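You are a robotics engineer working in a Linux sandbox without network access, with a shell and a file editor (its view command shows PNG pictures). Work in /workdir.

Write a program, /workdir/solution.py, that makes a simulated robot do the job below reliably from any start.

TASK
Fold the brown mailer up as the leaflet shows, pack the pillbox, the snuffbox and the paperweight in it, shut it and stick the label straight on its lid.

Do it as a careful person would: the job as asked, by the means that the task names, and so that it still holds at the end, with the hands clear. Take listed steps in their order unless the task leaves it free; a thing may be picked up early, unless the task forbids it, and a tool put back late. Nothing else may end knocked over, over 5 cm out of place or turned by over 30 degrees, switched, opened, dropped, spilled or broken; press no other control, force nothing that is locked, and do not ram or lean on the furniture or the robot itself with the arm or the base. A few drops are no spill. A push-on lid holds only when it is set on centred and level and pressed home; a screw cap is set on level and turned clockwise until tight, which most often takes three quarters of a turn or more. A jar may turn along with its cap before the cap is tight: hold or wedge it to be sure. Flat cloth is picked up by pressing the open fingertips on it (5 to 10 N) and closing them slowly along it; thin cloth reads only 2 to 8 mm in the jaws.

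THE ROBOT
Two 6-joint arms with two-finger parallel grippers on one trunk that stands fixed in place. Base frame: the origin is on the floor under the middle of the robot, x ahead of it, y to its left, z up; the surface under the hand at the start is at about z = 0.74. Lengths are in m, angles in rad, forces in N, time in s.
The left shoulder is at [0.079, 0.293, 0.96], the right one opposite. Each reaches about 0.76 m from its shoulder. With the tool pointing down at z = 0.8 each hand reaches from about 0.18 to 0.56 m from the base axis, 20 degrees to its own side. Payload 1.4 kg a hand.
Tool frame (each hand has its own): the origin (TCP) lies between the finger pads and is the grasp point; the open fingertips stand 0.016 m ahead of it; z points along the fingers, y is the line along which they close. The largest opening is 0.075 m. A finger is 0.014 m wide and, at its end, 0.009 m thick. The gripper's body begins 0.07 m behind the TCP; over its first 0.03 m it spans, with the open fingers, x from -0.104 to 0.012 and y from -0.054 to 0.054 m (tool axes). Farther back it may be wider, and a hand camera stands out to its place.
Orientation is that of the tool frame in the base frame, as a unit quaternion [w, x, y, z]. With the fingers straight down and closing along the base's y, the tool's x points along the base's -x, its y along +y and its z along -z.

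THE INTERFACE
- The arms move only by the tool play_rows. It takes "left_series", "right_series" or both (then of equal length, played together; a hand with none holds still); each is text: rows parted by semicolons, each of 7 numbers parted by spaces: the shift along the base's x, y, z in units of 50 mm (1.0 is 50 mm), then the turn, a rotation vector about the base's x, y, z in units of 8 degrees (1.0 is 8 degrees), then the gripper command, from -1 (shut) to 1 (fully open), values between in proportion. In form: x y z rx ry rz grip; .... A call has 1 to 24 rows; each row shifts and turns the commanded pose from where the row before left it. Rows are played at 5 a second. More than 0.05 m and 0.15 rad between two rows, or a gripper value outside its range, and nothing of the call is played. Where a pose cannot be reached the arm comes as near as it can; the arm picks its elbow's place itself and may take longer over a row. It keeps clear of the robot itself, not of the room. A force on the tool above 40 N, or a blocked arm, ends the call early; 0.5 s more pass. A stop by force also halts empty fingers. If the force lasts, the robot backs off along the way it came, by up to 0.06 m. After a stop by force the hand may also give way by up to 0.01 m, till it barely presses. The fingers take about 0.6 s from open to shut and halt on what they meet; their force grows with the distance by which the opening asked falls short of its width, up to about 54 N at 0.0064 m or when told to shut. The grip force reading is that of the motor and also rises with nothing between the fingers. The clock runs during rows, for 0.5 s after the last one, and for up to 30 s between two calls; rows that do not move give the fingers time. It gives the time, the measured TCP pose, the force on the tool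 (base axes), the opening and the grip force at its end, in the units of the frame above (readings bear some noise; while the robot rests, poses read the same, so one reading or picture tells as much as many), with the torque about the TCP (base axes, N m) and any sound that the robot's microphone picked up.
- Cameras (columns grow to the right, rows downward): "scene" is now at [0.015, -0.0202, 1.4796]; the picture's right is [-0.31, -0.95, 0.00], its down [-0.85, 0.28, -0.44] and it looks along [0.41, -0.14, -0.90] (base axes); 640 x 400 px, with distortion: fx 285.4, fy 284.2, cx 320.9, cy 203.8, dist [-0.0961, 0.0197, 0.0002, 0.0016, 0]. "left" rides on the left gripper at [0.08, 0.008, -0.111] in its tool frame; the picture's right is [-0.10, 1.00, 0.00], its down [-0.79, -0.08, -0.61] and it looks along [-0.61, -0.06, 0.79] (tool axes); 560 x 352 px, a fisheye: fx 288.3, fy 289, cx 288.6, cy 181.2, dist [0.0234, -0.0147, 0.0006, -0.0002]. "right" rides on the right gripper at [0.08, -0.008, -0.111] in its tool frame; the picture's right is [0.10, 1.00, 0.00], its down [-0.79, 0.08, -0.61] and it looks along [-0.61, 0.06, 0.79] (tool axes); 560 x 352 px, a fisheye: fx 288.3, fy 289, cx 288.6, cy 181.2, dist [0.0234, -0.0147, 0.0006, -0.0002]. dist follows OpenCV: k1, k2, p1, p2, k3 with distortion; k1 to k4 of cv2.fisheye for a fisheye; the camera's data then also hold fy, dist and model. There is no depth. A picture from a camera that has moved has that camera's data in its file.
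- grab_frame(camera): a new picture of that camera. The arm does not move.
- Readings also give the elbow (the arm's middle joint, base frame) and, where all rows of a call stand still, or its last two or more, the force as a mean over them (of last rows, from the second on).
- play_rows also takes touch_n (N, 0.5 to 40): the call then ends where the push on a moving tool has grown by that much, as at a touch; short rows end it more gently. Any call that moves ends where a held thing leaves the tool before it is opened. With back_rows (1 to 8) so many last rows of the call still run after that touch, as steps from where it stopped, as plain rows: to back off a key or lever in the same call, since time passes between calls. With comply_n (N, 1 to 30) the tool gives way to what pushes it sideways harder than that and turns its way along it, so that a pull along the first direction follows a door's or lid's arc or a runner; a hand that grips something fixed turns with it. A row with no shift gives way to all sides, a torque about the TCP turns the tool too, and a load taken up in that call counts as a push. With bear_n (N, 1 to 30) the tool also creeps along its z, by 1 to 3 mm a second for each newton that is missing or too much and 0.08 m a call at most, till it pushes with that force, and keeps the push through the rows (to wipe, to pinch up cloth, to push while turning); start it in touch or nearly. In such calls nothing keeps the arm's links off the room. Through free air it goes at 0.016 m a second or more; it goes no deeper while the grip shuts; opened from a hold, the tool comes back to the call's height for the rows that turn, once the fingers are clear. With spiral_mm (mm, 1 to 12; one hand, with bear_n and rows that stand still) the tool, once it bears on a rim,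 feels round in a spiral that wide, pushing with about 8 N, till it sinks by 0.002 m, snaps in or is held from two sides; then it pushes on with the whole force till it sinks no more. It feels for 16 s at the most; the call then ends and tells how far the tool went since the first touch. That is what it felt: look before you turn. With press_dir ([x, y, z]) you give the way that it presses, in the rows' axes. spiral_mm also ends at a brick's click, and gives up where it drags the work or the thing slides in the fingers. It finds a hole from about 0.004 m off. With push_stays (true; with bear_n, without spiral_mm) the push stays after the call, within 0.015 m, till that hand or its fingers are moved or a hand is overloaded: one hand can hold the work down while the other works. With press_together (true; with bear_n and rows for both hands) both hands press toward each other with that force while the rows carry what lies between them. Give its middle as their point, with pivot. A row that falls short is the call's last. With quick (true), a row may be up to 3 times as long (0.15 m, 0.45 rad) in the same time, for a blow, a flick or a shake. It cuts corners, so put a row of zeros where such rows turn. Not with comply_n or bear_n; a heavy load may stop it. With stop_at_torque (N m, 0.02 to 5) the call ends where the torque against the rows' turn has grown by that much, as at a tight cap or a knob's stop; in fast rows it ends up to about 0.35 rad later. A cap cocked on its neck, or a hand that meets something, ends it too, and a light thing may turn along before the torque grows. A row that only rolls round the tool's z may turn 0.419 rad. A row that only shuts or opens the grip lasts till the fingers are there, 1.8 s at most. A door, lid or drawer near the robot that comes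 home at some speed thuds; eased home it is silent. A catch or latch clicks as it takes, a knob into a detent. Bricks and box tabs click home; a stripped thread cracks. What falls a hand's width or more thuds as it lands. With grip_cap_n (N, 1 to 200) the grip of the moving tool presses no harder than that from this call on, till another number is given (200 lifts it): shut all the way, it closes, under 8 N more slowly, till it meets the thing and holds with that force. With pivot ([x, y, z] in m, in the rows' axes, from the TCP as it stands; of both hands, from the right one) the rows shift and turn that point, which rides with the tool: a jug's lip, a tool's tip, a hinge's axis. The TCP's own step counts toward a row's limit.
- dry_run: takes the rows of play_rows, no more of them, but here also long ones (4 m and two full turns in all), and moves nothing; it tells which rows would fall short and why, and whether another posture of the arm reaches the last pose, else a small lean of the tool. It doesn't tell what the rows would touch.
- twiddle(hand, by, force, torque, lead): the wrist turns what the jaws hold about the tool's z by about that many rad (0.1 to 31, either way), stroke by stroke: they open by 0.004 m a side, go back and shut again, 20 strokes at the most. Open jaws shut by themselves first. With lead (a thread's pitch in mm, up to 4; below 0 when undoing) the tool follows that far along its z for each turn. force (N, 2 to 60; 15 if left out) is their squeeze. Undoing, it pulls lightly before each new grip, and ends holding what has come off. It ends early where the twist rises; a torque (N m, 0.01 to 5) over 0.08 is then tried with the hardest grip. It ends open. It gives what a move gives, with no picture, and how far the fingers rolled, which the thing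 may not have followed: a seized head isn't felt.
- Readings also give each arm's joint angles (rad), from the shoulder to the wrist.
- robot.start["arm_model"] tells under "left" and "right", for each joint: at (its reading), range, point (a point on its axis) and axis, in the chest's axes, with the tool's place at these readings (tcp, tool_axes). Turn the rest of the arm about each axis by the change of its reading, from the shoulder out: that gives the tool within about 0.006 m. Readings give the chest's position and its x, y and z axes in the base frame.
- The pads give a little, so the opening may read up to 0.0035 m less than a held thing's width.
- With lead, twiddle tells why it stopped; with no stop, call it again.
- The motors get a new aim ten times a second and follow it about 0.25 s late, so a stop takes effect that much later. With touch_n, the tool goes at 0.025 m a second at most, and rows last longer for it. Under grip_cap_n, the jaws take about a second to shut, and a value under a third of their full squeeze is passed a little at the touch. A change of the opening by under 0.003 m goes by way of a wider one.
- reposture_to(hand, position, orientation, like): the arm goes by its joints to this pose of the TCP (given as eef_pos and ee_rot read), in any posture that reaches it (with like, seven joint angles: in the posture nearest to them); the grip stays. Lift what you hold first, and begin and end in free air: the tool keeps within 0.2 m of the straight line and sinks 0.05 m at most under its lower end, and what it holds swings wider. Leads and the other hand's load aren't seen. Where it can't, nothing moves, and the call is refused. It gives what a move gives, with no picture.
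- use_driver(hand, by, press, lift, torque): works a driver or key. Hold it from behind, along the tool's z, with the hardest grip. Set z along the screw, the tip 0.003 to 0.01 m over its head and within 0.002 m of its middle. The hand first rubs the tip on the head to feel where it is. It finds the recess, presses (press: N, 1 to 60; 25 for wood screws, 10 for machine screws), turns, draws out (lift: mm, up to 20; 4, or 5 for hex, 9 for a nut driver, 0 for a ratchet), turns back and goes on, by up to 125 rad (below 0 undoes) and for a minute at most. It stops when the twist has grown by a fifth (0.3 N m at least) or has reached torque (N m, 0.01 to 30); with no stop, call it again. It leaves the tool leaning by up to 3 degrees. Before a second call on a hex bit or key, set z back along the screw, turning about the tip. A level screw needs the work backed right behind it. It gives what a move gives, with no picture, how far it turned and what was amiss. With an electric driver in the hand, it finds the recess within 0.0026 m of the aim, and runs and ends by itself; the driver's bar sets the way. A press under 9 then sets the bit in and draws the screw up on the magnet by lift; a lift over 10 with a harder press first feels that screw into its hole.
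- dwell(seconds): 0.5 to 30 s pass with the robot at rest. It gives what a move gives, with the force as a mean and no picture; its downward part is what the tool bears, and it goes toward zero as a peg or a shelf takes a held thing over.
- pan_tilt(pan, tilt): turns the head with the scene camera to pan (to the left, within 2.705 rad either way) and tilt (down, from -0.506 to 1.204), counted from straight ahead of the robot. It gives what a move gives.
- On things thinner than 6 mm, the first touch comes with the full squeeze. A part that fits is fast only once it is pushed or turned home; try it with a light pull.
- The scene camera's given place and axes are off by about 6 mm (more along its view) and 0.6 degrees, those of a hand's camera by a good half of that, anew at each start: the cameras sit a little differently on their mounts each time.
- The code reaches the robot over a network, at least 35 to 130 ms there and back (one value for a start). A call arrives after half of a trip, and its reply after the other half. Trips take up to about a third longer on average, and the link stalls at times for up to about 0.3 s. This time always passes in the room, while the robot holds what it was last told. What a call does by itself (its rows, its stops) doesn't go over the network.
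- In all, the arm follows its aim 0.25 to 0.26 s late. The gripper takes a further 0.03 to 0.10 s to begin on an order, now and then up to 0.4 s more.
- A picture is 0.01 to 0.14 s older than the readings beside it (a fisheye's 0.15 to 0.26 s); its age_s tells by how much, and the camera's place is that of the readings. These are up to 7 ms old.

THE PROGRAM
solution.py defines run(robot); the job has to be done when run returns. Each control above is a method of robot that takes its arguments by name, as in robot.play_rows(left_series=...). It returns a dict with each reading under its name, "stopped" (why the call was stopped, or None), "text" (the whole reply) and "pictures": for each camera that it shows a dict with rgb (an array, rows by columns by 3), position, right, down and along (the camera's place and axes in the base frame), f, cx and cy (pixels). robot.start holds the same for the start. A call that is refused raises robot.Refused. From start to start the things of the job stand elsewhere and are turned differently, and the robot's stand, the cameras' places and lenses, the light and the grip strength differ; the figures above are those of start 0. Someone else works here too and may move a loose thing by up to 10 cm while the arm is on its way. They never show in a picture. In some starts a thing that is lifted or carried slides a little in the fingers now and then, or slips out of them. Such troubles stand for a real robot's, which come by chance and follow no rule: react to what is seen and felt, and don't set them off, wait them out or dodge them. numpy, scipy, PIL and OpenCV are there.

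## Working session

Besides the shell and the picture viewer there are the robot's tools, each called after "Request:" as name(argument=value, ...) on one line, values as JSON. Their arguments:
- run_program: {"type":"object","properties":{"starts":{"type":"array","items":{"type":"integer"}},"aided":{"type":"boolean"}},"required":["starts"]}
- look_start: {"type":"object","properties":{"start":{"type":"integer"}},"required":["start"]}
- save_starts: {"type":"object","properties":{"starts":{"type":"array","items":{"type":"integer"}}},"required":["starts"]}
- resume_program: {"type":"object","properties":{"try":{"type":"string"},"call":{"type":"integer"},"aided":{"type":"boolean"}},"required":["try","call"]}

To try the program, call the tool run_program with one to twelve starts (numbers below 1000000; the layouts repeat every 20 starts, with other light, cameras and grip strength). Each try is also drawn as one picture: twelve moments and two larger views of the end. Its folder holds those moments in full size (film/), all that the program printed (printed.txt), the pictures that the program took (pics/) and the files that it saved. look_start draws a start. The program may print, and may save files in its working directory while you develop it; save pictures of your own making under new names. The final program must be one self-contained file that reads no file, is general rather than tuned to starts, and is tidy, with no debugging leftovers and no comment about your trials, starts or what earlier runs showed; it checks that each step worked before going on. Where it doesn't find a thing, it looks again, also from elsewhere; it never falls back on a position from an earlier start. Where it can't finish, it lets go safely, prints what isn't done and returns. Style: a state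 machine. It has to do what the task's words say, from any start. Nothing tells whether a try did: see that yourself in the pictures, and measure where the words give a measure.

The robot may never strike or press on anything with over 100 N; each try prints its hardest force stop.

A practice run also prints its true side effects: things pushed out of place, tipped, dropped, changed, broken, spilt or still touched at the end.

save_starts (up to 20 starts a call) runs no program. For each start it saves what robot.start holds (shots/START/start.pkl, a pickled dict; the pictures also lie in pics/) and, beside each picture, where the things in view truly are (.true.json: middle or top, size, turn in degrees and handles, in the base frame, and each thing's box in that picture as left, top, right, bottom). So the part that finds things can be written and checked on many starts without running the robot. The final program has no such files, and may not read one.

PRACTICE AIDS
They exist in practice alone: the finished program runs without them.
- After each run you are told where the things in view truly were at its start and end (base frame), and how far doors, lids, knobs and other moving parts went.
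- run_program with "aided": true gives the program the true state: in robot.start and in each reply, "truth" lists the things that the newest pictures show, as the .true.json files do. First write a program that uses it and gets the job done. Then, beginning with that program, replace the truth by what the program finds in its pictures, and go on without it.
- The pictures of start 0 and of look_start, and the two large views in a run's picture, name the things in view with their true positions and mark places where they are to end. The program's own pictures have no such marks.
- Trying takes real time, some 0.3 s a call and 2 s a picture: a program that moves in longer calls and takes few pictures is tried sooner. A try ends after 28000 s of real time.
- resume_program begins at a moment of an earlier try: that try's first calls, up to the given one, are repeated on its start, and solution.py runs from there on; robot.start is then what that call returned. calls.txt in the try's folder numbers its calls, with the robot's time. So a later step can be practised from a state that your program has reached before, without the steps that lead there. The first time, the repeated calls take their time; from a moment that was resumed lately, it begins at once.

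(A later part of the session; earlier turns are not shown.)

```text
truly, at the start (base frame, m): brown mailer middle [0.257, -0.151, 0.741], turned -115.0 degrees; pillbox middle [0.526, 0.141, 0.751], turned 35.0 degrees; brown mailer inside top [0.26, -0.153, 0.743], turned -115.0 degrees; snuffbox middle [0.26, 0.148, 0.751], turned 128.0 degrees; paperweight middle [0.482, 0.062, 0.751], turned 169.0 degrees; label middle [0.345, -0.448, 0.815], turned -75.0 degrees; brown mailer back wall middle [0.329, -0.184, 0.741], turned to -0.0 degrees (shut 90.0, open 0.0); brown mailer lid middle [0.399, -0.217, 0.741], turned to -0.0 degrees (shut 90.0, open 0.0); brown mailer right back ear middle [0.278, -0.29, 0.741], turned to 0.0 degrees (shut 90.0, open 0.0); brown mailer right lid wing middle [0.354, -0.314, 0.741], turned to 0.0 degrees (shut 90.0, open 0.0); brown mailer right outer wall middle [0.204, -0.265, 0.741], turned to -0.0 degrees (shut 90.0, open 0.0); brown mailer tuck flap middle [0.466, -0.248, 0.741], turned to -0.0 degrees (shut 90.0, open 0.0); brown mailer left back ear middle [0.377, -0.077, 0.741], turned to 0.0 degrees (shut 90.0, open 0.0); brown mailer left lid wing middle [0.444, -0.12, 0.741], turned to 0.0 degrees (shut 90.0, open 0.0); brown mailer right wall top middle [0.191, -0.293, 0.741], turned to -0.0 degrees (shut 90.0, open 0.0); brown mailer front wall middle [0.185, -0.118, 0.741], turned to 0.0 degrees (shut 90.0, open 0.0)
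truly, at the end (base frame, m): label middle [0.441, -0.025, 0.796], turned -61.0 degrees; label feeder middle [0.389, -0.436, 0.777], turned -75.0 degrees; brown mailer left wall top middle [0.38, 0.081, 0.797], turned to 87.7 degrees (shut 90.0, open 0.0); brown mailer left outer wall middle [0.378, 0.084, 0.769], turned to 89.5 degrees (shut 90.0, open 0.0); brown mailer left inner wall middle [0.382, 0.077, 0.77], turned to 91.5 degrees (shut 90.0, open 0.0); brown mailer left lid wing middle [0.384, 0.074, 0.774], turned to 88.9 degrees (shut 90.0, open 0.0); brown mailer right wall top middle [0.474, -0.085, 0.797], turned to 86.2 degrees (shut 90.0, open 0.0); brown mailer right outer wall middle [0.475, -0.088, 0.769], turned to 89.5 degrees (shut 90.0, open 0.0); brown mailer right inner wall middle [0.472, -0.082, 0.77], turned to 93.1 degrees (shut 90.0, open 0.0)
truly, parts that move: brown mailer back wall turns from 90 (shut) to 0 (open) degrees: -0 at the start, -0 to 150.1 on the way, 91.4 at the end; brown mailer lid turns from 90 (shut) to 0 (open) degrees: -0 at the start, -1.8 to 92.2 on the way, 91.2 at the end; brown mailer right back ear turns from 90 (shut) to 0 (open) degrees: 0 at the start, -40 to 145.8 on the way, 89.4 at the end; brown mailer right lid wing turns from 90 (shut) to 0 (open) degrees: 0 at the start, -0.6 to 144.4 on the way, 88.9 at the end; brown mailer right outer wall turns from 90 (shut) to 0 (open) degrees: -0 at the start, -0 to 90.5 on the way, 89.5 at the end; brown mailer tuck flap turns from 90 (shut) to 0 (open) degrees: -0 at the start, -15.9 to 130.4 on the way, 88.3 at the end; brown mailer left back ear turns from 90 (shut) to 0 (open) degrees: 0 at the start, -42.3 to 149.2 on the way, 89.4 at the end; brown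 mailer left lid wing turns from 90 (shut) to 0 (open) degrees: 0 at the start, 0 to 143.5 on the way, 88.9 at the end
end t=1059 cpu=115 F=89 B=91 lid=91 tuck=88 Lw=89 Rw=89 | (426.8 -2.2 29.5)

start 172: the program ran to its end; ended at 1088 s after 524 calls; force stops 1, the hardest at 40 N; side effects: none; picture: runs/106_start172/film.png
truly, at the start (base frame, m): brown mailer middle [0.285, 0.063, 0.741], turned -117.0 degrees; pillbox middle [0.279, 0.43, 0.751], turned 85.0 degrees; brown mailer inside top [0.289, 0.061, 0.743], turned -117.0 degrees; snuffbox middle [0.295, 0.307, 0.751], turned -13.0 degrees; paperweight middle [0.383, 0.391, 0.751], turned -144.0 degrees; label middle [0.251, -0.25, 0.815], turned -125.0 degrees; label feeder middle [0.288, -0.276, 0.777], turned -125.0 degrees; brown mailer left inner wall middle [0.37, 0.23, 0.741], turned to -0.0 degrees (shut 90.0, open 0.0); brown mailer left front ear middle [0.27, 0.203, 0.741], turned to -0.0 degrees (shut 90.0, open 0.0); brown mailer left wall top middle [0.357, 0.203, 0.741], turned to -0.0 degrees (shut 90.0, open 0.0); brown mailer right lid wing middle [0.376, -0.103, 0.741], turned to 0.0 degrees (shut 90.0, open 0.0); brown mailer left outer wall middle [0.343, 0.175, 0.741], turned to -0.0 degrees (shut 90.0, open 0.0); brown mailer right inner wall middle [0.2, -0.103, 0.741], turned to 0.0 degrees (shut 90.0, open 0.0); brown mailer right back ear middle [0.301, -0.076, 0.741], turned to 0.0 degrees (shut 90.0, open 0.0); brown mailer right wall top middle [0.214, -0.076, 0.741], turned to -0.0 degrees (shut 90.0, open 0.0); brown mailer right outer wall middle [0.228, -0.049, 0.741], turned to -0.0 degrees (shut 90.0, open 0.0)
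truly, at the end (base frame, m): label middle [0.432, -0.03, 0.797], turned -63.0 degrees; label feeder middle [0.288, -0.276, 0.777], turned -125.0 degrees; brown mailer left wall top middle [0.37, 0.077, 0.797], turned to 81.6 degrees (shut 90.0, open 0.0); brown mailer left outer wall middle [0.369, 0.08, 0.769], turned to 89.5 degrees (shut 90.0, open 0.0); brown mailer left inner wall middle [0.372, 0.074, 0.771], turned to 97.6 degrees (shut 90.0, open 0.0); brown mailer left lid wing middle [0.374, 0.07, 0.775], turned to 88.8 degrees (shut 90.0, open 0.0); brown mailer right wall top middle [0.463, -0.09, 0.797], turned to 83.0 degrees (shut 90.0, open 0.0); brown mailer right outer wall middle [0.464, -0.093, 0.769], turned to 89.5 degrees (shut 90.0, open 0.0); brown mailer right lid wing middle [0.459, -0.083, 0.775], turned to 88.9 degrees (shut 90.0, open 0.0); brown mailer right inner wall middle [0.461, -0.086, 0.771], turned to 96.2 degrees (shut 90.0, open 0.0)
truly, parts that move: brown mailer left inner wall turns from 90 (shut) to 0 (open) degrees: -0 at the start, -0 to 110.6 on the way, 97.6 at the end; brown mailer left front ear turns from 90 (shut) to 0 (open) degrees: -0 at the start, -27.6 to 153.4 on the way, 89.4 at the end; brown mailer left wall top turns from 90 (shut) to 0 (open) degrees: -0 at the start, -1 to 99.1 on the way, 81.6 at the end; brown mailer right lid wing turns from 90 (shut) to 0 (open) degrees: 0 at the start, 0 to 145.6 on the way, 88.9 at the end; brown mailer left outer wall turns from 90 (shut) to 0 (open) degrees: -0 at the start, -0.1 to 90.5 on the way, 89.5 at the end; brown mailer right inner wall turns from 90 (shut) to 0 (open) degrees: 0 at the start, 0 to 110.7 on the way, 96.2 at the end; brown mailer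 right back ear turns from 90 (shut) to 0 (open) degrees: 0 at the start, -31.5 to 149.4 on the way, 89.4 at the end; brown mailer right wall top turns from 90 (shut) to 0 (open) degrees: -0 at the start, -0.5 to 99.4 on the way, 83 at the end
end t=1087 cpu=110 F=89 B=91 lid=90 tuck=89 Lw=89 Rw=89 | (416.5 -6.3 29.0)

start 1007: the program ran to its end; ended at 766 s after 390 calls; force stops 1, the hardest at 40 N; side effects: none; picture: runs/106_start1007/film.png
truly, at the start (base frame, m): brown mailer middle [0.3, -0.03, 0.741], turned -94.0 degrees; pillbox middle [0.383, 0.213, 0.751], turned -12.0 degrees; brown mailer inside top [0.304, -0.03, 0.743], turned -94.0 degrees; snuffbox middle [0.431, 0.354, 0.751], turned -105.0 degrees; paperweight middle [0.268, 0.238, 0.751], turned 43.0 degrees; label middle [0.389, -0.351, 0.815], turned -97.0 degrees; brown mailer left inner wall middle [0.313, 0.157, 0.741], turned to -0.0 degrees (shut 90.0, open 0.0); brown mailer right outer wall middle [0.29, -0.155, 0.741], turned to -0.0 degrees (shut 90.0, open 0.0); brown mailer right back ear middle [0.368, -0.152, 0.741], turned to 0.0 degrees (shut 90.0, open 0.0); brown mailer back wall middle [0.379, -0.035, 0.741], turned to -0.0 degrees (shut 90.0, open 0.0); brown mailer right wall top middle [0.288, -0.186, 0.741], turned to -0.0 degrees (shut 90.0, open 0.0); brown mailer left wall top middle [0.311, 0.127, 0.741], turned to -0.0 degrees (shut 90.0, open 0.0); brown mailer right front ear middle [0.214, -0.141, 0.741], turned to -0.0 degrees (shut 90.0, open 0.0); brown mailer right inner wall middle [0.286, -0.216, 0.741], turned to 0.0 degrees (shut 90.0, open 0.0); brown mailer left outer wall middle [0.309, 0.096, 0.741], turned to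 -0.0 degrees (shut 90.0, open 0.0); brown mailer front wall middle [0.221, -0.024, 0.741], turned to 0.0 degrees (shut 90.0, open 0.0)
truly, at the end (base frame, m): brown mailer middle [0.444, 0.015, 0.741], turned -88.0 degrees; pillbox middle [0.45, -0.025, 0.754], turned 45.0 degrees; brown mailer inside top [0.448, 0.015, 0.743], turned -88.0 degrees; snuffbox middle [0.431, 0.354, 0.751], turned -105.0 degrees; paperweight middle [0.454, 0.145, 0.751], turned -16.0 degrees; label middle [0.389, -0.351, 0.815], turned -97.0 degrees; label feeder middle [0.434, -0.356, 0.777], turned -97.0 degrees; brown mailer left lid wing middle [0.492, 0.124, 0.847], turned to 1.0 degrees (shut 90.0, open 0.0); brown mailer left wall top middle [0.439, 0.11, 0.797], turned to 87.1 degrees (shut 90.0, open 0.0); brown mailer left outer wall middle [0.439, 0.113, 0.769], turned to 89.5 degrees (shut 90.0, open 0.0); brown mailer left inner wall middle [0.44, 0.106, 0.77], turned to 92.1 degrees (shut 90.0, open 0.0); brown mailer right wall top middle [0.448, -0.08, 0.797], turned to 80.5 degrees (shut 90.0, open 0.0); brown mailer right lid wing middle [0.501, -0.09, 0.847], turned to 1.3 degrees (shut 90.0, open 0.0); brown mailer right outer wall middle [0.448, -0.084, 0.769], turned to 89.5 degrees (shut 90.0, open 0.0); brown mailer right inner wall middle [0.447, -0.076, 0.771], turned to 98.6 degrees (shut 90.0, open 0.0)
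truly, parts that move: brown mailer left inner wall turns from 90 (shut) to 0 (open) degrees: -0 at the start, -0 to 101.8 on the way, 92.1 at the end; brown mailer right outer wall turns from 90 (shut) to 0 (open) degrees: -0 at the start, -0 to 90.6 on the way, 89.5 at the end; brown mailer right back ear turns from 90 (shut) to 0 (open) degrees: 0 at the start, -44 to 150.5 on the way, 89.4 at the end; brown mailer back wall turns from 90 (shut) to 0 (open) degrees: -0 at the start, -0 to 92.7 on the way, 88.5 at the end; brown mailer right wall top turns from 90 (shut) to 0 (open) degrees: -0 at the start, -0.5 to 99.4 on the way, 80.5 at the end; brown mailer left wall top turns from 90 (shut) to 0 (open) degrees: -0 at the start, -0.9 to 98.5 on the way, 87.1 at the end; brown mailer right front ear turns from 90 (shut) to 0 (open) degrees: -0 at the start, -23.8 to 154.7 on the way, 89.4 at the end; brown mailer right inner wall turns from 90 (shut) to 0 (open) degrees: 0 at the start, 0 to 108 on the way, 98.6 at the end
FAILURE pack_things could not pack the paperweight
end t=766 cpu=84 F=87 B=88 Lw=1 Rw=1 | (443.6 14.9 2.5)

start 1019: the program ran to its end; ended at 1099 s after 535 calls; force stops 1, the hardest at 40 N; side effects: none; picture: runs/106_start1019/film.png
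truly, at the start (base frame, m): brown mailer middle [0.318, -0.082, 0.741], turned -81.0 degrees; pillbox middle [0.286, 0.268, 0.751], turned -89.0 degrees; brown mailer inside top [0.322, -0.081, 0.743], turned -81.0 degrees; snuffbox middle [0.509, 0.176, 0.751], turned -7.0 degrees; paperweight middle [0.353, 0.28, 0.751], turned 43.0 degrees; label middle [0.326, -0.406, 0.815], turned -80.0 degrees; brown mailer front wall middle [0.24, -0.094, 0.741], turned to 0.0 degrees (shut 90.0, open 0.0); brown mailer right outer wall middle [0.337, -0.206, 0.741], turned to -0.0 degrees (shut 90.0, open 0.0); brown mailer back wall middle [0.396, -0.07, 0.741], turned to -0.0 degrees (shut 90.0, open 0.0); brown mailer right front ear middle [0.259, -0.21, 0.741], turned to -0.0 degrees (shut 90.0, open 0.0); brown mailer right back ear middle [0.413, -0.186, 0.741], turned to 0.0 degrees (shut 90.0, open 0.0); brown mailer right wall top middle [0.342, -0.237, 0.741], turned to -0.0 degrees (shut 90.0, open 0.0); brown mailer right inner wall middle [0.347, -0.267, 0.741], turned to 0.0 degrees (shut 90.0, open 0.0); brown mailer left inner wall middle [0.289, 0.103, 0.741], turned to -0.0 degrees (shut 90.0, open 0.0); brown mailer left wall top middle [0.294, 0.073, 0.741], turned to -0.0 degrees (shut 90.0, open 0.0); brown mailer left outer wall middle [0.299, 0.043, 0.741], turned to -0.0 degrees (shut 90.0, open 0.0)
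truly, at the end (base frame, m): label middle [0.433, -0.027, 0.796], turned -59.0 degrees; label feeder middle [0.371, -0.398, 0.777], turned -80.0 degrees; brown mailer left wall top middle [0.369, 0.076, 0.797], turned to 82.2 degrees (shut 90.0, open 0.0); brown mailer left outer wall middle [0.367, 0.079, 0.769], turned to 89.5 degrees (shut 90.0, open 0.0); brown mailer left inner wall middle [0.371, 0.073, 0.771], turned to 96.9 degrees (shut 90.0, open 0.0); brown mailer left lid wing middle [0.374, 0.07, 0.774], turned to 88.9 degrees (shut 90.0, open 0.0); brown mailer right wall top middle [0.466, -0.088, 0.797], turned to 82.7 degrees (shut 90.0, open 0.0); brown mailer right outer wall middle [0.467, -0.091, 0.769], turned to 89.5 degrees (shut 90.0, open 0.0); brown mailer right inner wall middle [0.464, -0.085, 0.771], turned to 96.5 degrees (shut 90.0, open 0.0); brown mailer front wall middle [0.373, -0.032, 0.769], turned to 89.0 degrees (shut 90.0, open 0.0)
truly, parts that move: brown mailer front wall turns from 90 (shut) to 0 (open) degrees: 0 at the start, 0 to 148.4 on the way, 89 at the end; brown mailer right outer wall turns from 90 (shut) to 0 (open) degrees: -0 at the start, -0 to 90.5 on the way, 89.5 at the end; brown mailer back wall turns from 90 (shut) to 0 (open) degrees: -0 at the start, -0 to 152.9 on the way, 91.4 at the end; brown mailer right front ear turns from 90 (shut) to 0 (open) degrees: -0 at the start, -27.8 to 149 on the way, 89.4 at the end; brown mailer right back ear turns from 90 (shut) to 0 (open) degrees: 0 at the start, -50.7 to 152.9 on the way, 89.4 at the end; brown mailer right wall top turns from 90 (shut) to 0 (open) degrees: -0 at the start, -0.4 to 99.5 on the way, 82.7 at the end; brown mailer right inner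 wall turns from 90 (shut) to 0 (open) degrees: 0 at the start, -0.1 to 110 on the way, 96.5 at the end; brown mailer left inner wall turns from 90 (shut) to 0 (open) degrees: -0 at the start, -0 to 110.6 on the way, 96.9 at the end
end t=1098 cpu=117 F=89 B=91 lid=91 tuck=88 Lw=89 Rw=89 | (417.4 -5.9 30.5)

start 1023: the program ran to its end; ended at 1083 s after 536 calls; force stops 0; side effects: none; picture: runs/106_start1023/film.png
truly, at the start (base frame, m): brown mailer middle [0.41, -0.106, 0.741], turned -65.0 degrees; pillbox middle [0.456, 0.249, 0.751], turned -122.0 degrees; brown mailer inside top [0.414, -0.104, 0.743], turned -65.0 degrees; snuffbox middle [0.718, 0.213, 0.751], turned 43.0 degrees; paperweight middle [0.605, 0.156, 0.751], turned -146.0 degrees; label middle [0.408, -0.481, 0.815], turned -69.0 degrees; brown mailer front wall middle [0.338, -0.139, 0.741], turned to 0.0 degrees (shut 90.0, open 0.0); brown mailer right front ear middle [0.388, -0.245, 0.741], turned to -0.0 degrees (shut 90.0, open 0.0); brown mailer right outer wall middle [0.463, -0.221, 0.741], turned to -0.0 degrees (shut 90.0, open 0.0); brown mailer right wall top middle [0.475, -0.249, 0.741], turned to -0.0 degrees (shut 90.0, open 0.0); brown mailer right inner wall middle [0.488, -0.276, 0.741], turned to 0.0 degrees (shut 90.0, open 0.0); brown mailer left front ear middle [0.291, -0.032, 0.741], turned to -0.0 degrees (shut 90.0, open 0.0); brown mailer back wall middle [0.482, -0.073, 0.741], turned to -0.0 degrees (shut 90.0, open 0.0); brown mailer right back ear middle [0.53, -0.18, 0.741], turned to 0.0 degrees (shut 90.0, open 0.0); brown mailer left outer wall middle [0.357, 0.008, 0.741], turned to -0.0 degrees (shut 90.0, open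 0.0); brown mailer left wall top middle [0.345, 0.037, 0.741], turned to -0.0 degrees (shut 90.0, open 0.0)
truly, at the end (base frame, m): label middle [0.432, -0.031, 0.796], turned -61.0 degrees; label feeder middle [0.451, -0.465, 0.777], turned -69.0 degrees; brown mailer left wall top middle [0.371, 0.076, 0.797], turned to 81.3 degrees (shut 90.0, open 0.0); brown mailer left outer wall middle [0.37, 0.078, 0.769], turned to 89.6 degrees (shut 90.0, open 0.0); brown mailer left inner wall middle [0.373, 0.072, 0.771], turned to 97.8 degrees (shut 90.0, open 0.0); brown mailer left lid wing middle [0.376, 0.069, 0.774], turned to 88.9 degrees (shut 90.0, open 0.0); brown mailer right wall top middle [0.464, -0.091, 0.797], turned to 82.6 degrees (shut 90.0, open 0.0); brown mailer right outer wall middle [0.465, -0.094, 0.769], turned to 89.5 degrees (shut 90.0, open 0.0); brown mailer right inner wall middle [0.462, -0.088, 0.771], turned to 96.6 degrees (shut 90.0, open 0.0)
truly, parts that move: brown mailer front wall turns from 90 (shut) to 0 (open) degrees: 0 at the start, 0 to 146.4 on the way, 89 at the end; brown mailer right front ear turns from 90 (shut) to 0 (open) degrees: -0 at the start, -22.9 to 152.8 on the way, 89.4 at the end; brown mailer right outer wall turns from 90 (shut) to 0 (open) degrees: -0 at the start, -0 to 90.5 on the way, 89.5 at the end; brown mailer right wall top turns from 90 (shut) to 0 (open) degrees: -0 at the start, -0.5 to 99.1 on the way, 82.6 at the end; brown mailer right inner wall turns from 90 (shut) to 0 (open) degrees: 0 at the start, 0 to 110.6 on the way, 96.6 at the end; brown mailer left front ear turns from 90 (shut) to 0 (open) degrees: -0 at the start, -22.9 to 154.3 on the way, 89.4 at the end; brown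 mailer back wall turns from 90 (shut) to 0 (open) degrees: -0 at the start, -0 to 152 on the way, 91.4 at the end; brown mailer right back ear turns from 90 (shut) to 0 (open) degrees: 0 at the start, -47.2 to 148.9 on the way, 89.4 at the end
end t=1082 cpu=122 F=89 B=91 lid=91 tuck=88 Lw=89 Rw=89 | (417.5 -7.8 29.0)

start 206: the program ran to its end; ended at 1006 s after 499 calls; force stops 2, the hardest at 40 N; side effects: none; picture: runs/106_start206/film.png
truly, at the start (base frame, m): brown mailer middle [0.295, -0.026, 0.741], turned -86.0 degrees; pillbox middle [0.462, 0.172, 0.751], turned 75.0 degrees; brown mailer inside top [0.299, -0.026, 0.743], turned -86.0 degrees; snuffbox middle [0.511, 0.357, 0.751], turned -85.0 degrees; paperweight middle [0.416, 0.352, 0.751], turned -119.0 degrees; label middle [0.375, -0.325, 0.815], turned -112.0 degrees; brown mailer right outer wall middle [0.304, -0.152, 0.741], turned to -0.0 degrees (shut 90.0, open 0.0); brown mailer right back ear middle [0.381, -0.138, 0.741], turned to 0.0 degrees (shut 90.0, open 0.0); brown mailer right wall top middle [0.306, -0.183, 0.741], turned to -0.0 degrees (shut 90.0, open 0.0); brown mailer back wall middle [0.374, -0.021, 0.741], turned to -0.0 degrees (shut 90.0, open 0.0); brown mailer right front ear middle [0.226, -0.148, 0.741], turned to -0.0 degrees (shut 90.0, open 0.0); brown mailer right inner wall middle [0.308, -0.212, 0.741], turned to 0.0 degrees (shut 90.0, open 0.0); brown mailer front wall middle [0.217, -0.031, 0.741], turned to 0.0 degrees (shut 90.0, open 0.0); brown mailer right lid wing middle [0.459, -0.122, 0.741], turned to 0.0 degrees (shut 90.0, open 0.0); brown mailer lid middle [0.452, -0.016, 0.741], turned to -0.0 degrees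 (shut 90.0, open 0.0); brown mailer left inner wall middle [0.283, 0.16, 0.741], turned to -0.0 degrees (shut 90.0, open 0.0)
truly, at the end (base frame, m): label middle [0.428, -0.026, 0.796], turned -62.0 degrees; label feeder middle [0.417, -0.342, 0.777], turned -112.0 degrees; brown mailer left wall top middle [0.368, 0.081, 0.797], turned to 83.2 degrees (shut 90.0, open 0.0); brown mailer left outer wall middle [0.367, 0.084, 0.769], turned to 89.5 degrees (shut 90.0, open 0.0); brown mailer left inner wall middle [0.37, 0.078, 0.771], turned to 96.0 degrees (shut 90.0, open 0.0); brown mailer left lid wing middle [0.373, 0.075, 0.774], turned to 88.9 degrees (shut 90.0, open 0.0); brown mailer right wall top middle [0.461, -0.085, 0.797], turned to 86.3 degrees (shut 90.0, open 0.0); brown mailer right outer wall middle [0.463, -0.088, 0.769], turned to 89.5 degrees (shut 90.0, open 0.0); brown mailer right inner wall middle [0.459, -0.082, 0.77], turned to 92.9 degrees (shut 90.0, open 0.0); brown mailer right lid wing middle [0.458, -0.078, 0.774], turned to 88.9 degrees (shut 90.0, open 0.0)
truly, parts that move: brown mailer right outer wall turns from 90 (shut) to 0 (open) degrees: -0 at the start, -0 to 90.5 on the way, 89.5 at the end; brown mailer right back ear turns from 90 (shut) to 0 (open) degrees: 0 at the start, -38 to 148.4 on the way, 89.4 at the end; brown mailer right wall top turns from 90 (shut) to 0 (open) degrees: -0 at the start, -0.4 to 99.1 on the way, 86.3 at the end; brown mailer back wall turns from 90 (shut) to 0 (open) degrees: -0 at the start, -0 to 149.5 on the way, 91.4 at the end; brown mailer right front ear turns from 90 (shut) to 0 (open) degrees: -0 at the start, -23.9 to 146.2 on the way, 89.4 at the end; brown mailer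 right inner wall turns from 90 (shut) to 0 (open) degrees: 0 at the start, 0 to 108.2 on the way, 92.9 at the end; brown mailer front wall turns from 90 (shut) to 0 (open) degrees: 0 at the start, 0 to 146.8 on the way, 89 at the end; brown mailer right lid wing turns from 90 (shut) to 0 (open) degrees: 0 at the start, 0 to 143.9 on the way, 88.9 at the end
end t=1005 cpu=108 F=89 B=91 lid=91 tuck=88 Lw=89 Rw=89 | (414.7 -2.0 29.2)
```

```bash
cd /workdir; cp solution.py dev/debug_106.py; cp dev/solution_104.py solution.py; python3 /tmp/wedge.py | grep ^106 | cut -c1-200; for d in runs/106_start*; do echo $d $(grep -c GLANCE $d/log.txt) $(grep GLANCE $d/log.txt | grep -o "lid [0-9]* tuck [0-9]*" | tr '\n' ';') $(grep repeats $d/log.txt); done; grep -n -E "^==|THINGS|CLOSE|MOVED|LET GO" runs/106_start1007/log.txt | cut -c1-200 | tail -50
```

```text
runs/106_start1007 0 repeats {'clear the table': 2, 'roll in the right wall': 4, 'rolls': 2, 'roll in the left wall': 3, 'pack the paperweight': 7}
runs/106_start1019 2 lid 53 tuck 130;lid 66 tuck 126; repeats {'clear the table': 3, 'slide the mailer into place': 2, 'raise the front wall': 2, 'roll in the right wall': 4, 'rolls': 2, 'roll in the left wall': 4, 'shut the lid': 2}
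runs/106_start1020 2 lid 58 tuck 127;lid 65 tuck 121; repeats {'clear the table': 3, 'slide the blank into place': 2, 'slide the mailer into place': 2, 'roll in the right wall': 4, 'rolls': 2, 'roll in the left wall': 3, 'shut the lid': 2}
runs/106_start1022 2 lid 52 tuck 131;lid 66 tuck 123; repeats {'clear the table': 3, 'slide the blank into place': 2, 'slide the mailer into place': 3, 'roll in the right wall': 5, 'rolls': 2, 'roll in the left wall': 3, 'shut the lid': 2}
runs/106_start1023 2 lid 55 tuck 129;lid 66 tuck 114; repeats {'clear the table': 3, 'slide the blank into place': 2, 'slide the mailer into place': 2, 'roll in the right wall': 4, 'rolls': 2, 'roll in the left wall': 3, 'pack the snuffbox': 2, 'shut the lid': 2}
runs/106_start1025 2 lid 63 tuck 123;lid 67 tuck 118; repeats {'clear the table': 3, 'slide the mailer into place': 2, 'roll in the right wall': 4, 'rolls': 2, 'roll in the left wall': 3, 'shut the lid': 2}
runs/106_start1037 2 lid 52 tuck 133;lid 67 tuck 133; repeats {'clear the table': 3, 'slide the mailer into place': 2, 'roll in the right wall': 4, 'rolls': 2, 'roll in the left wall': 3, 'shut the lid': 2}
runs/106_start1038 2 lid 50 tuck 134;lid 64 tuck 133; repeats {'clear the table': 3, 'slide the mailer into place': 3, 'roll in the right wall': 4, 'rolls': 2, 'roll in the left wall': 3, 'shut the lid': 2}
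runs/106_start1040 2 lid 42 tuck 117;lid 69 tuck 127; repeats {'clear the table': 3, 'slide the blank into place': 2, 'slide the mailer into place': 2, 'roll in the right wall': 4, 'rolls': 2, 'roll in the left wall': 3, 'shut the lid': 2}
runs/106_start1042 2 lid 53 tuck 129;lid 66 tuck 123; repeats {'clear the table': 3, 'slide the blank into place': 2, 'slide the mailer into place': 2, 'roll in the right wall': 4, 'rolls': 2, 'roll in the left wall': 3, 'shut the lid': 2}
runs/106_start172 2 lid 43 tuck 137;lid 65 tuck 134; repeats {'clear the table': 3, 'slide the mailer into place': 3, 'roll in the right wall': 4, 'rolls': 2, 'roll in the left wall': 3, 'shut the lid': 2}
runs/106_start206 2 lid 49 tuck 130;lid 66 tuck 133; repeats {'clear the table': 2, 'slide the mailer into place': 2, 'roll in the right wall': 4, 'rolls': 2, 'roll in the left wall': 3, 'shut the lid': 2}
63:  THINGS pillbox (370.3 219.7 30.8) err [-13.   7.] 42 paperweight (537.8 352.4 123.2) err [-13.   4.] -24 snuffbox (419.4 360.8 80.1) err [-12.   7.] 5
66:  CLOSE pillbox (368.0 219.8 148.3) err [-15.   7.] -19 Grasp(yaw=-15, lean=30, width=0.04)
69:   MOVED pillbox 35 mm [0.382, 0.209, 0.786] -12.0 0 call 80
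71:   MOVED pillbox 233 mm [0.48, 0.421, 0.783] 23.0 1 call 81
73:   MOVED pillbox 32 mm [0.483, 0.422, 0.751] 24.0 0 call 82
78:== clear_table from call 72 t=129 real=221:  | (299.6 -29.6 -4.2)
80:  THINGS pillbox (472.4 428.1 47.2) err [-11.   6.] 23 paperweight (537.7 352.4 122.4) err [-13.   4.] -25 snuffbox (419.5 360.8 82.5) err [-11.   7.] 7
84:== clear_table from call 85 t=136 real=238:  | (299.7 -29.6 -4.2)
86:   MOVED brown mailer 49 mm [0.315, 0.017, 0.742] -90.0 0 call 94
91:== centre_blank from call 92 t=150 real=262:  | (314.8 17.1 -0.2)
105:== lift_back_wall from call 100 t=186 real=317: B=27 Lw=1 | (314.4 17.0 0.2)
114:== raise_back_wall from call 115 t=227 real=371: B=27 lid=2 LBe=-23 Lw=1 RBe=-22 | (314.3 17.0 0.2)
116:   MOVED brown mailer 114 mm [0.428, 0.023, 0.742] -90.0 0 call 129
121:== make_room from call 127 t=242 real=393: B=27 LBe=-23 Lw=1 RBe=-22 | (427.7 23.3 0.2)
137:== lift_front_wall from call 135 t=283 real=449: F=51 B=76 LBe=-16 Lw=1 RBe=-17 | (425.0 23.0 0.3)
148:== raise_front_wall from call 153 t=320 real=499: F=87 B=76 LFe=-10 LBe=-18 Lw=1 RFe=-10 RBe=-17 | (425.2 23.0 0.4)
162:== fold_ears from call 166 t=370 real=565: F=82 B=81 LFe=-10 LBe=-18 Lw=1 RFe=90 RBe=88 | (425.0 23.0 0.3)
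176:== fold_ears from call 183 t=420 real=646: F=82 B=76 LFe=86 LBe=89 Lw=1 RFe=90 RBe=88 | (425.0 23.0 0.3)
189:== fold_sides from call 200 t=448 real=694: F=87 B=90 lid=2 LFe=86 LBe=89 Lw=1 RFe=90 RBe=88 Rw=2 | (425.0 23.1 0.3)
199:== fold_sides from call 214 t=475 real=740: F=87 B=89 lid=1 LFe=86 LBe=89 Lw=1 RFe=90 RBe=88 Rw=2 Rt=18 | (426.9 22.1 1.0)
209:== fold_sides from call 226 t=503 real=787: F=87 B=89 lid=1 LFe=86 LBe=89 Lw=1 RFe=90 RBe=88 Rw=1 Ro=44 Rt=20 Ri=1 | (427.0 21.9 1.1)
230:== fold_sides from call 238 t=545 real=865: F=87 B=89 lid=1 LFe=86 LBe=89 Lw=1 RFe=89 RBe=89 Rw=1 Ro=90 Rt=80 Ri=99 | (432.2 24.0 -1.3)
242:== fold_sides from call 260 t=573 real=920: F=87 B=89 LFe=85 LBe=89 Lw=1 Lt=17 RFe=89 RBe=89 Rw=1 Ro=90 Rt=80 Ri=99 | (434.8 20.4 -1.1)
252:== fold_sides from call 275 t=602 real=967: F=87 B=89 LFe=86 LBe=89 Lw=1 Lo=44 Lt=18 Li=1 RFe=89 RBe=89 Rw=1 Ro=90 Rt=80 Ri=99 | (435.4 20.7 -0.9)
274:== fold_sides from call 287 t=644 real=1056: F=87 B=88 LFe=89 LBe=89 Lw=1 Lo=90 Lt=87 Li=92 RFe=89 RBe=89 Rw=1 Ro=90 Rt=80 Ri=99 | (444.6 17.6 1.5)
276:  THINGS pillbox (472.7 428.2 47.4) err [-10.   6.] 23 paperweight (537.8 352.2 124.1) err [-13.   4.] -23 snuffbox (419.8 360.7 79.5) err [-11.   7.] 4
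277:   MOVED pillbox 52 mm [0.446, 0.459, 0.751] 25.0 0 call 313
279:   MOVED pillbox 33 mm [0.422, 0.483, 0.751] 25.0 0 call 314
281:  CLOSE pillbox (413.1 488.6 147.9) err [-9.  6.] -57 Grasp(yaw=-45, lean=35, width=0.04)
284:  CLOSE pillbox (412.5 489.1 164.7) err [-9.  6.] -40 Grasp(yaw=-15, lean=35, width=0.04)
287:   MOVED pillbox 34 mm [0.42, 0.482, 0.785] 25.0 0 call 321
289:   MOVED pillbox 506 mm [0.448, -0.022, 0.823] 41.0 1 call 322
291:   MOVED pillbox 69 mm [0.451, -0.025, 0.754] 44.0 1 call 323
299:== pack_things from call 310 t=679 real=1111: F=87 B=88 LFe=89 LBe=89 Lw=1 Lo=90 Lt=87 Li=92 RFe=89 RBe=89 Rw=1 Ro=90 Rt=80 Ri=99 | (443.6 14.9 2.5)
301:  THINGS pillbox (439.7 -19.2 0.3) err [-10.   6.] -44 paperweight (537.8 352.2 123.3) err [-13.   4.] -24 snuffbox (419.8 360.7 79.5) err [-11.   7.] 4
304:  CLOSE paperweight (542.3 351.2 57.4) err [-9.  3.] 89 Grasp(yaw=-30, lean=35, width=0.038)
307:   MOVED paperweight 28 mm [0.544, 0.345, 0.78] -32.0 2 call 339
309:   MOVED paperweight 221 mm [0.454, 0.145, 0.751] -16.0 0 call 340
316:== pack_things from call 331 t=704 real=1150: F=87 B=88 LFe=89 LBe=89 Lw=1 Lo=90 Lt=87 Li=92 RFe=89 RBe=89 Rw=1 Ro=90 Rt=80 Ri=99 | (443.6 14.9 2.5)
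318:  THINGS pillbox (439.6 -19.1 1.2) err [-10.   6.] -43 paperweight (439.0 149.1 124.6) err [-15.   4.] -39 snuffbox (419.8 360.7 79.5) err [-11.   7.] 4
323:== pack_things from call 348 t=716 real=1172: F=87 B=88 LFe=89 LBe=89 Lw=1 Lo=90 Lt=87 Li=92 RFe=89 RBe=89 Rw=1 Ro=90 Rt=80 Ri=99 | (443.6 14.9 2.5)
325:  THINGS pillbox (439.7 -19.2 3.9) err [-10.   6.] -41 paperweight (439.0 149.0 124.9) err [-15.   4.] -39 snuffbox (419.7 360.6 78.6) err [-11.   7.] 3
330:== pack_things from call 356 t=727 real=1193: F=87 B=88 LFe=89 LBe=89 Lw=1 Lo=90 Lt=87 Li=92 RFe=89 RBe=89 Rw=1 Ro=90 Rt=80 Ri=99 | (443.6 14.9 2.5)
332:  THINGS pillbox (440.0 -19.3 3.3) err [-10.   6.] -41 paperweight (439.1 149.1 123.2) err [-15.   4.] -40 snuffbox (419.8 360.7 79.5) err [-11.   7.] 4
337:== pack_things from call 364 t=739 real=1215: F=87 B=88 LFe=89 LBe=89 Lw=1 Lo=90 Lt=87 Li=92 RFe=89 RBe=89 Rw=1 Ro=90 Rt=80 Ri=99 | (443.6 14.9 2.5)
339:  THINGS pillbox (440.1 -19.2 2.6) err [-10.   6.] -42 paperweight (439.0 149.1 122.9) err [-15.   4.] -41 snuffbox (419.8 360.7 79.5) err [-11.   7.] 4
344:== pack_things from call 372 t=750 real=1239: F=87 B=88 LFe=89 LBe=89 Lw=1 Lo=90 Lt=87 Li=92 RFe=89 RBe=89 Rw=1 Ro=90 Rt=80 Ri=99 | (443.6 14.9 2.5)
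346:  THINGS pillbox (439.4 -19.3 2.0) err [-11.   6.] -43 paperweight (438.9 148.7 119.7) err [-15.   4.] -44 snuffbox (419.8 360.6 79.7) err [-11.   7.] 4
351:== pack_things from call 380 t=762 real=1262: F=87 B=88 LFe=89 LBe=89 Lw=1 Lo=90 Lt=87 Li=92 RFe=89 RBe=89 Rw=1 Ro=90 Rt=80 Ri=99 | (443.6 14.9 2.5)
353:  THINGS pillbox (439.4 -19.1 3.3) err [-11.   6.] -41 paperweight (439.2 149.4 120.6) err [-15.   4.] -43 snuffbox (419.8 360.7 78.9) err [-11.   7.] 3Traceback (most recent call last):
  File "/tmp/wedge.py", line 17, in <module>
    h=[l for l in L[:i] if 'wedge_tuck:13' in l][-1]; r0=re.search(r'r\[([^\]]*)\] d\[([^\]]*)\]',h)
      ~~~~~~~~~~~~~~~~~~~~~~~~~~~~~~~~~~~~~~~~~~^^^^
IndexError: list index out of range
```

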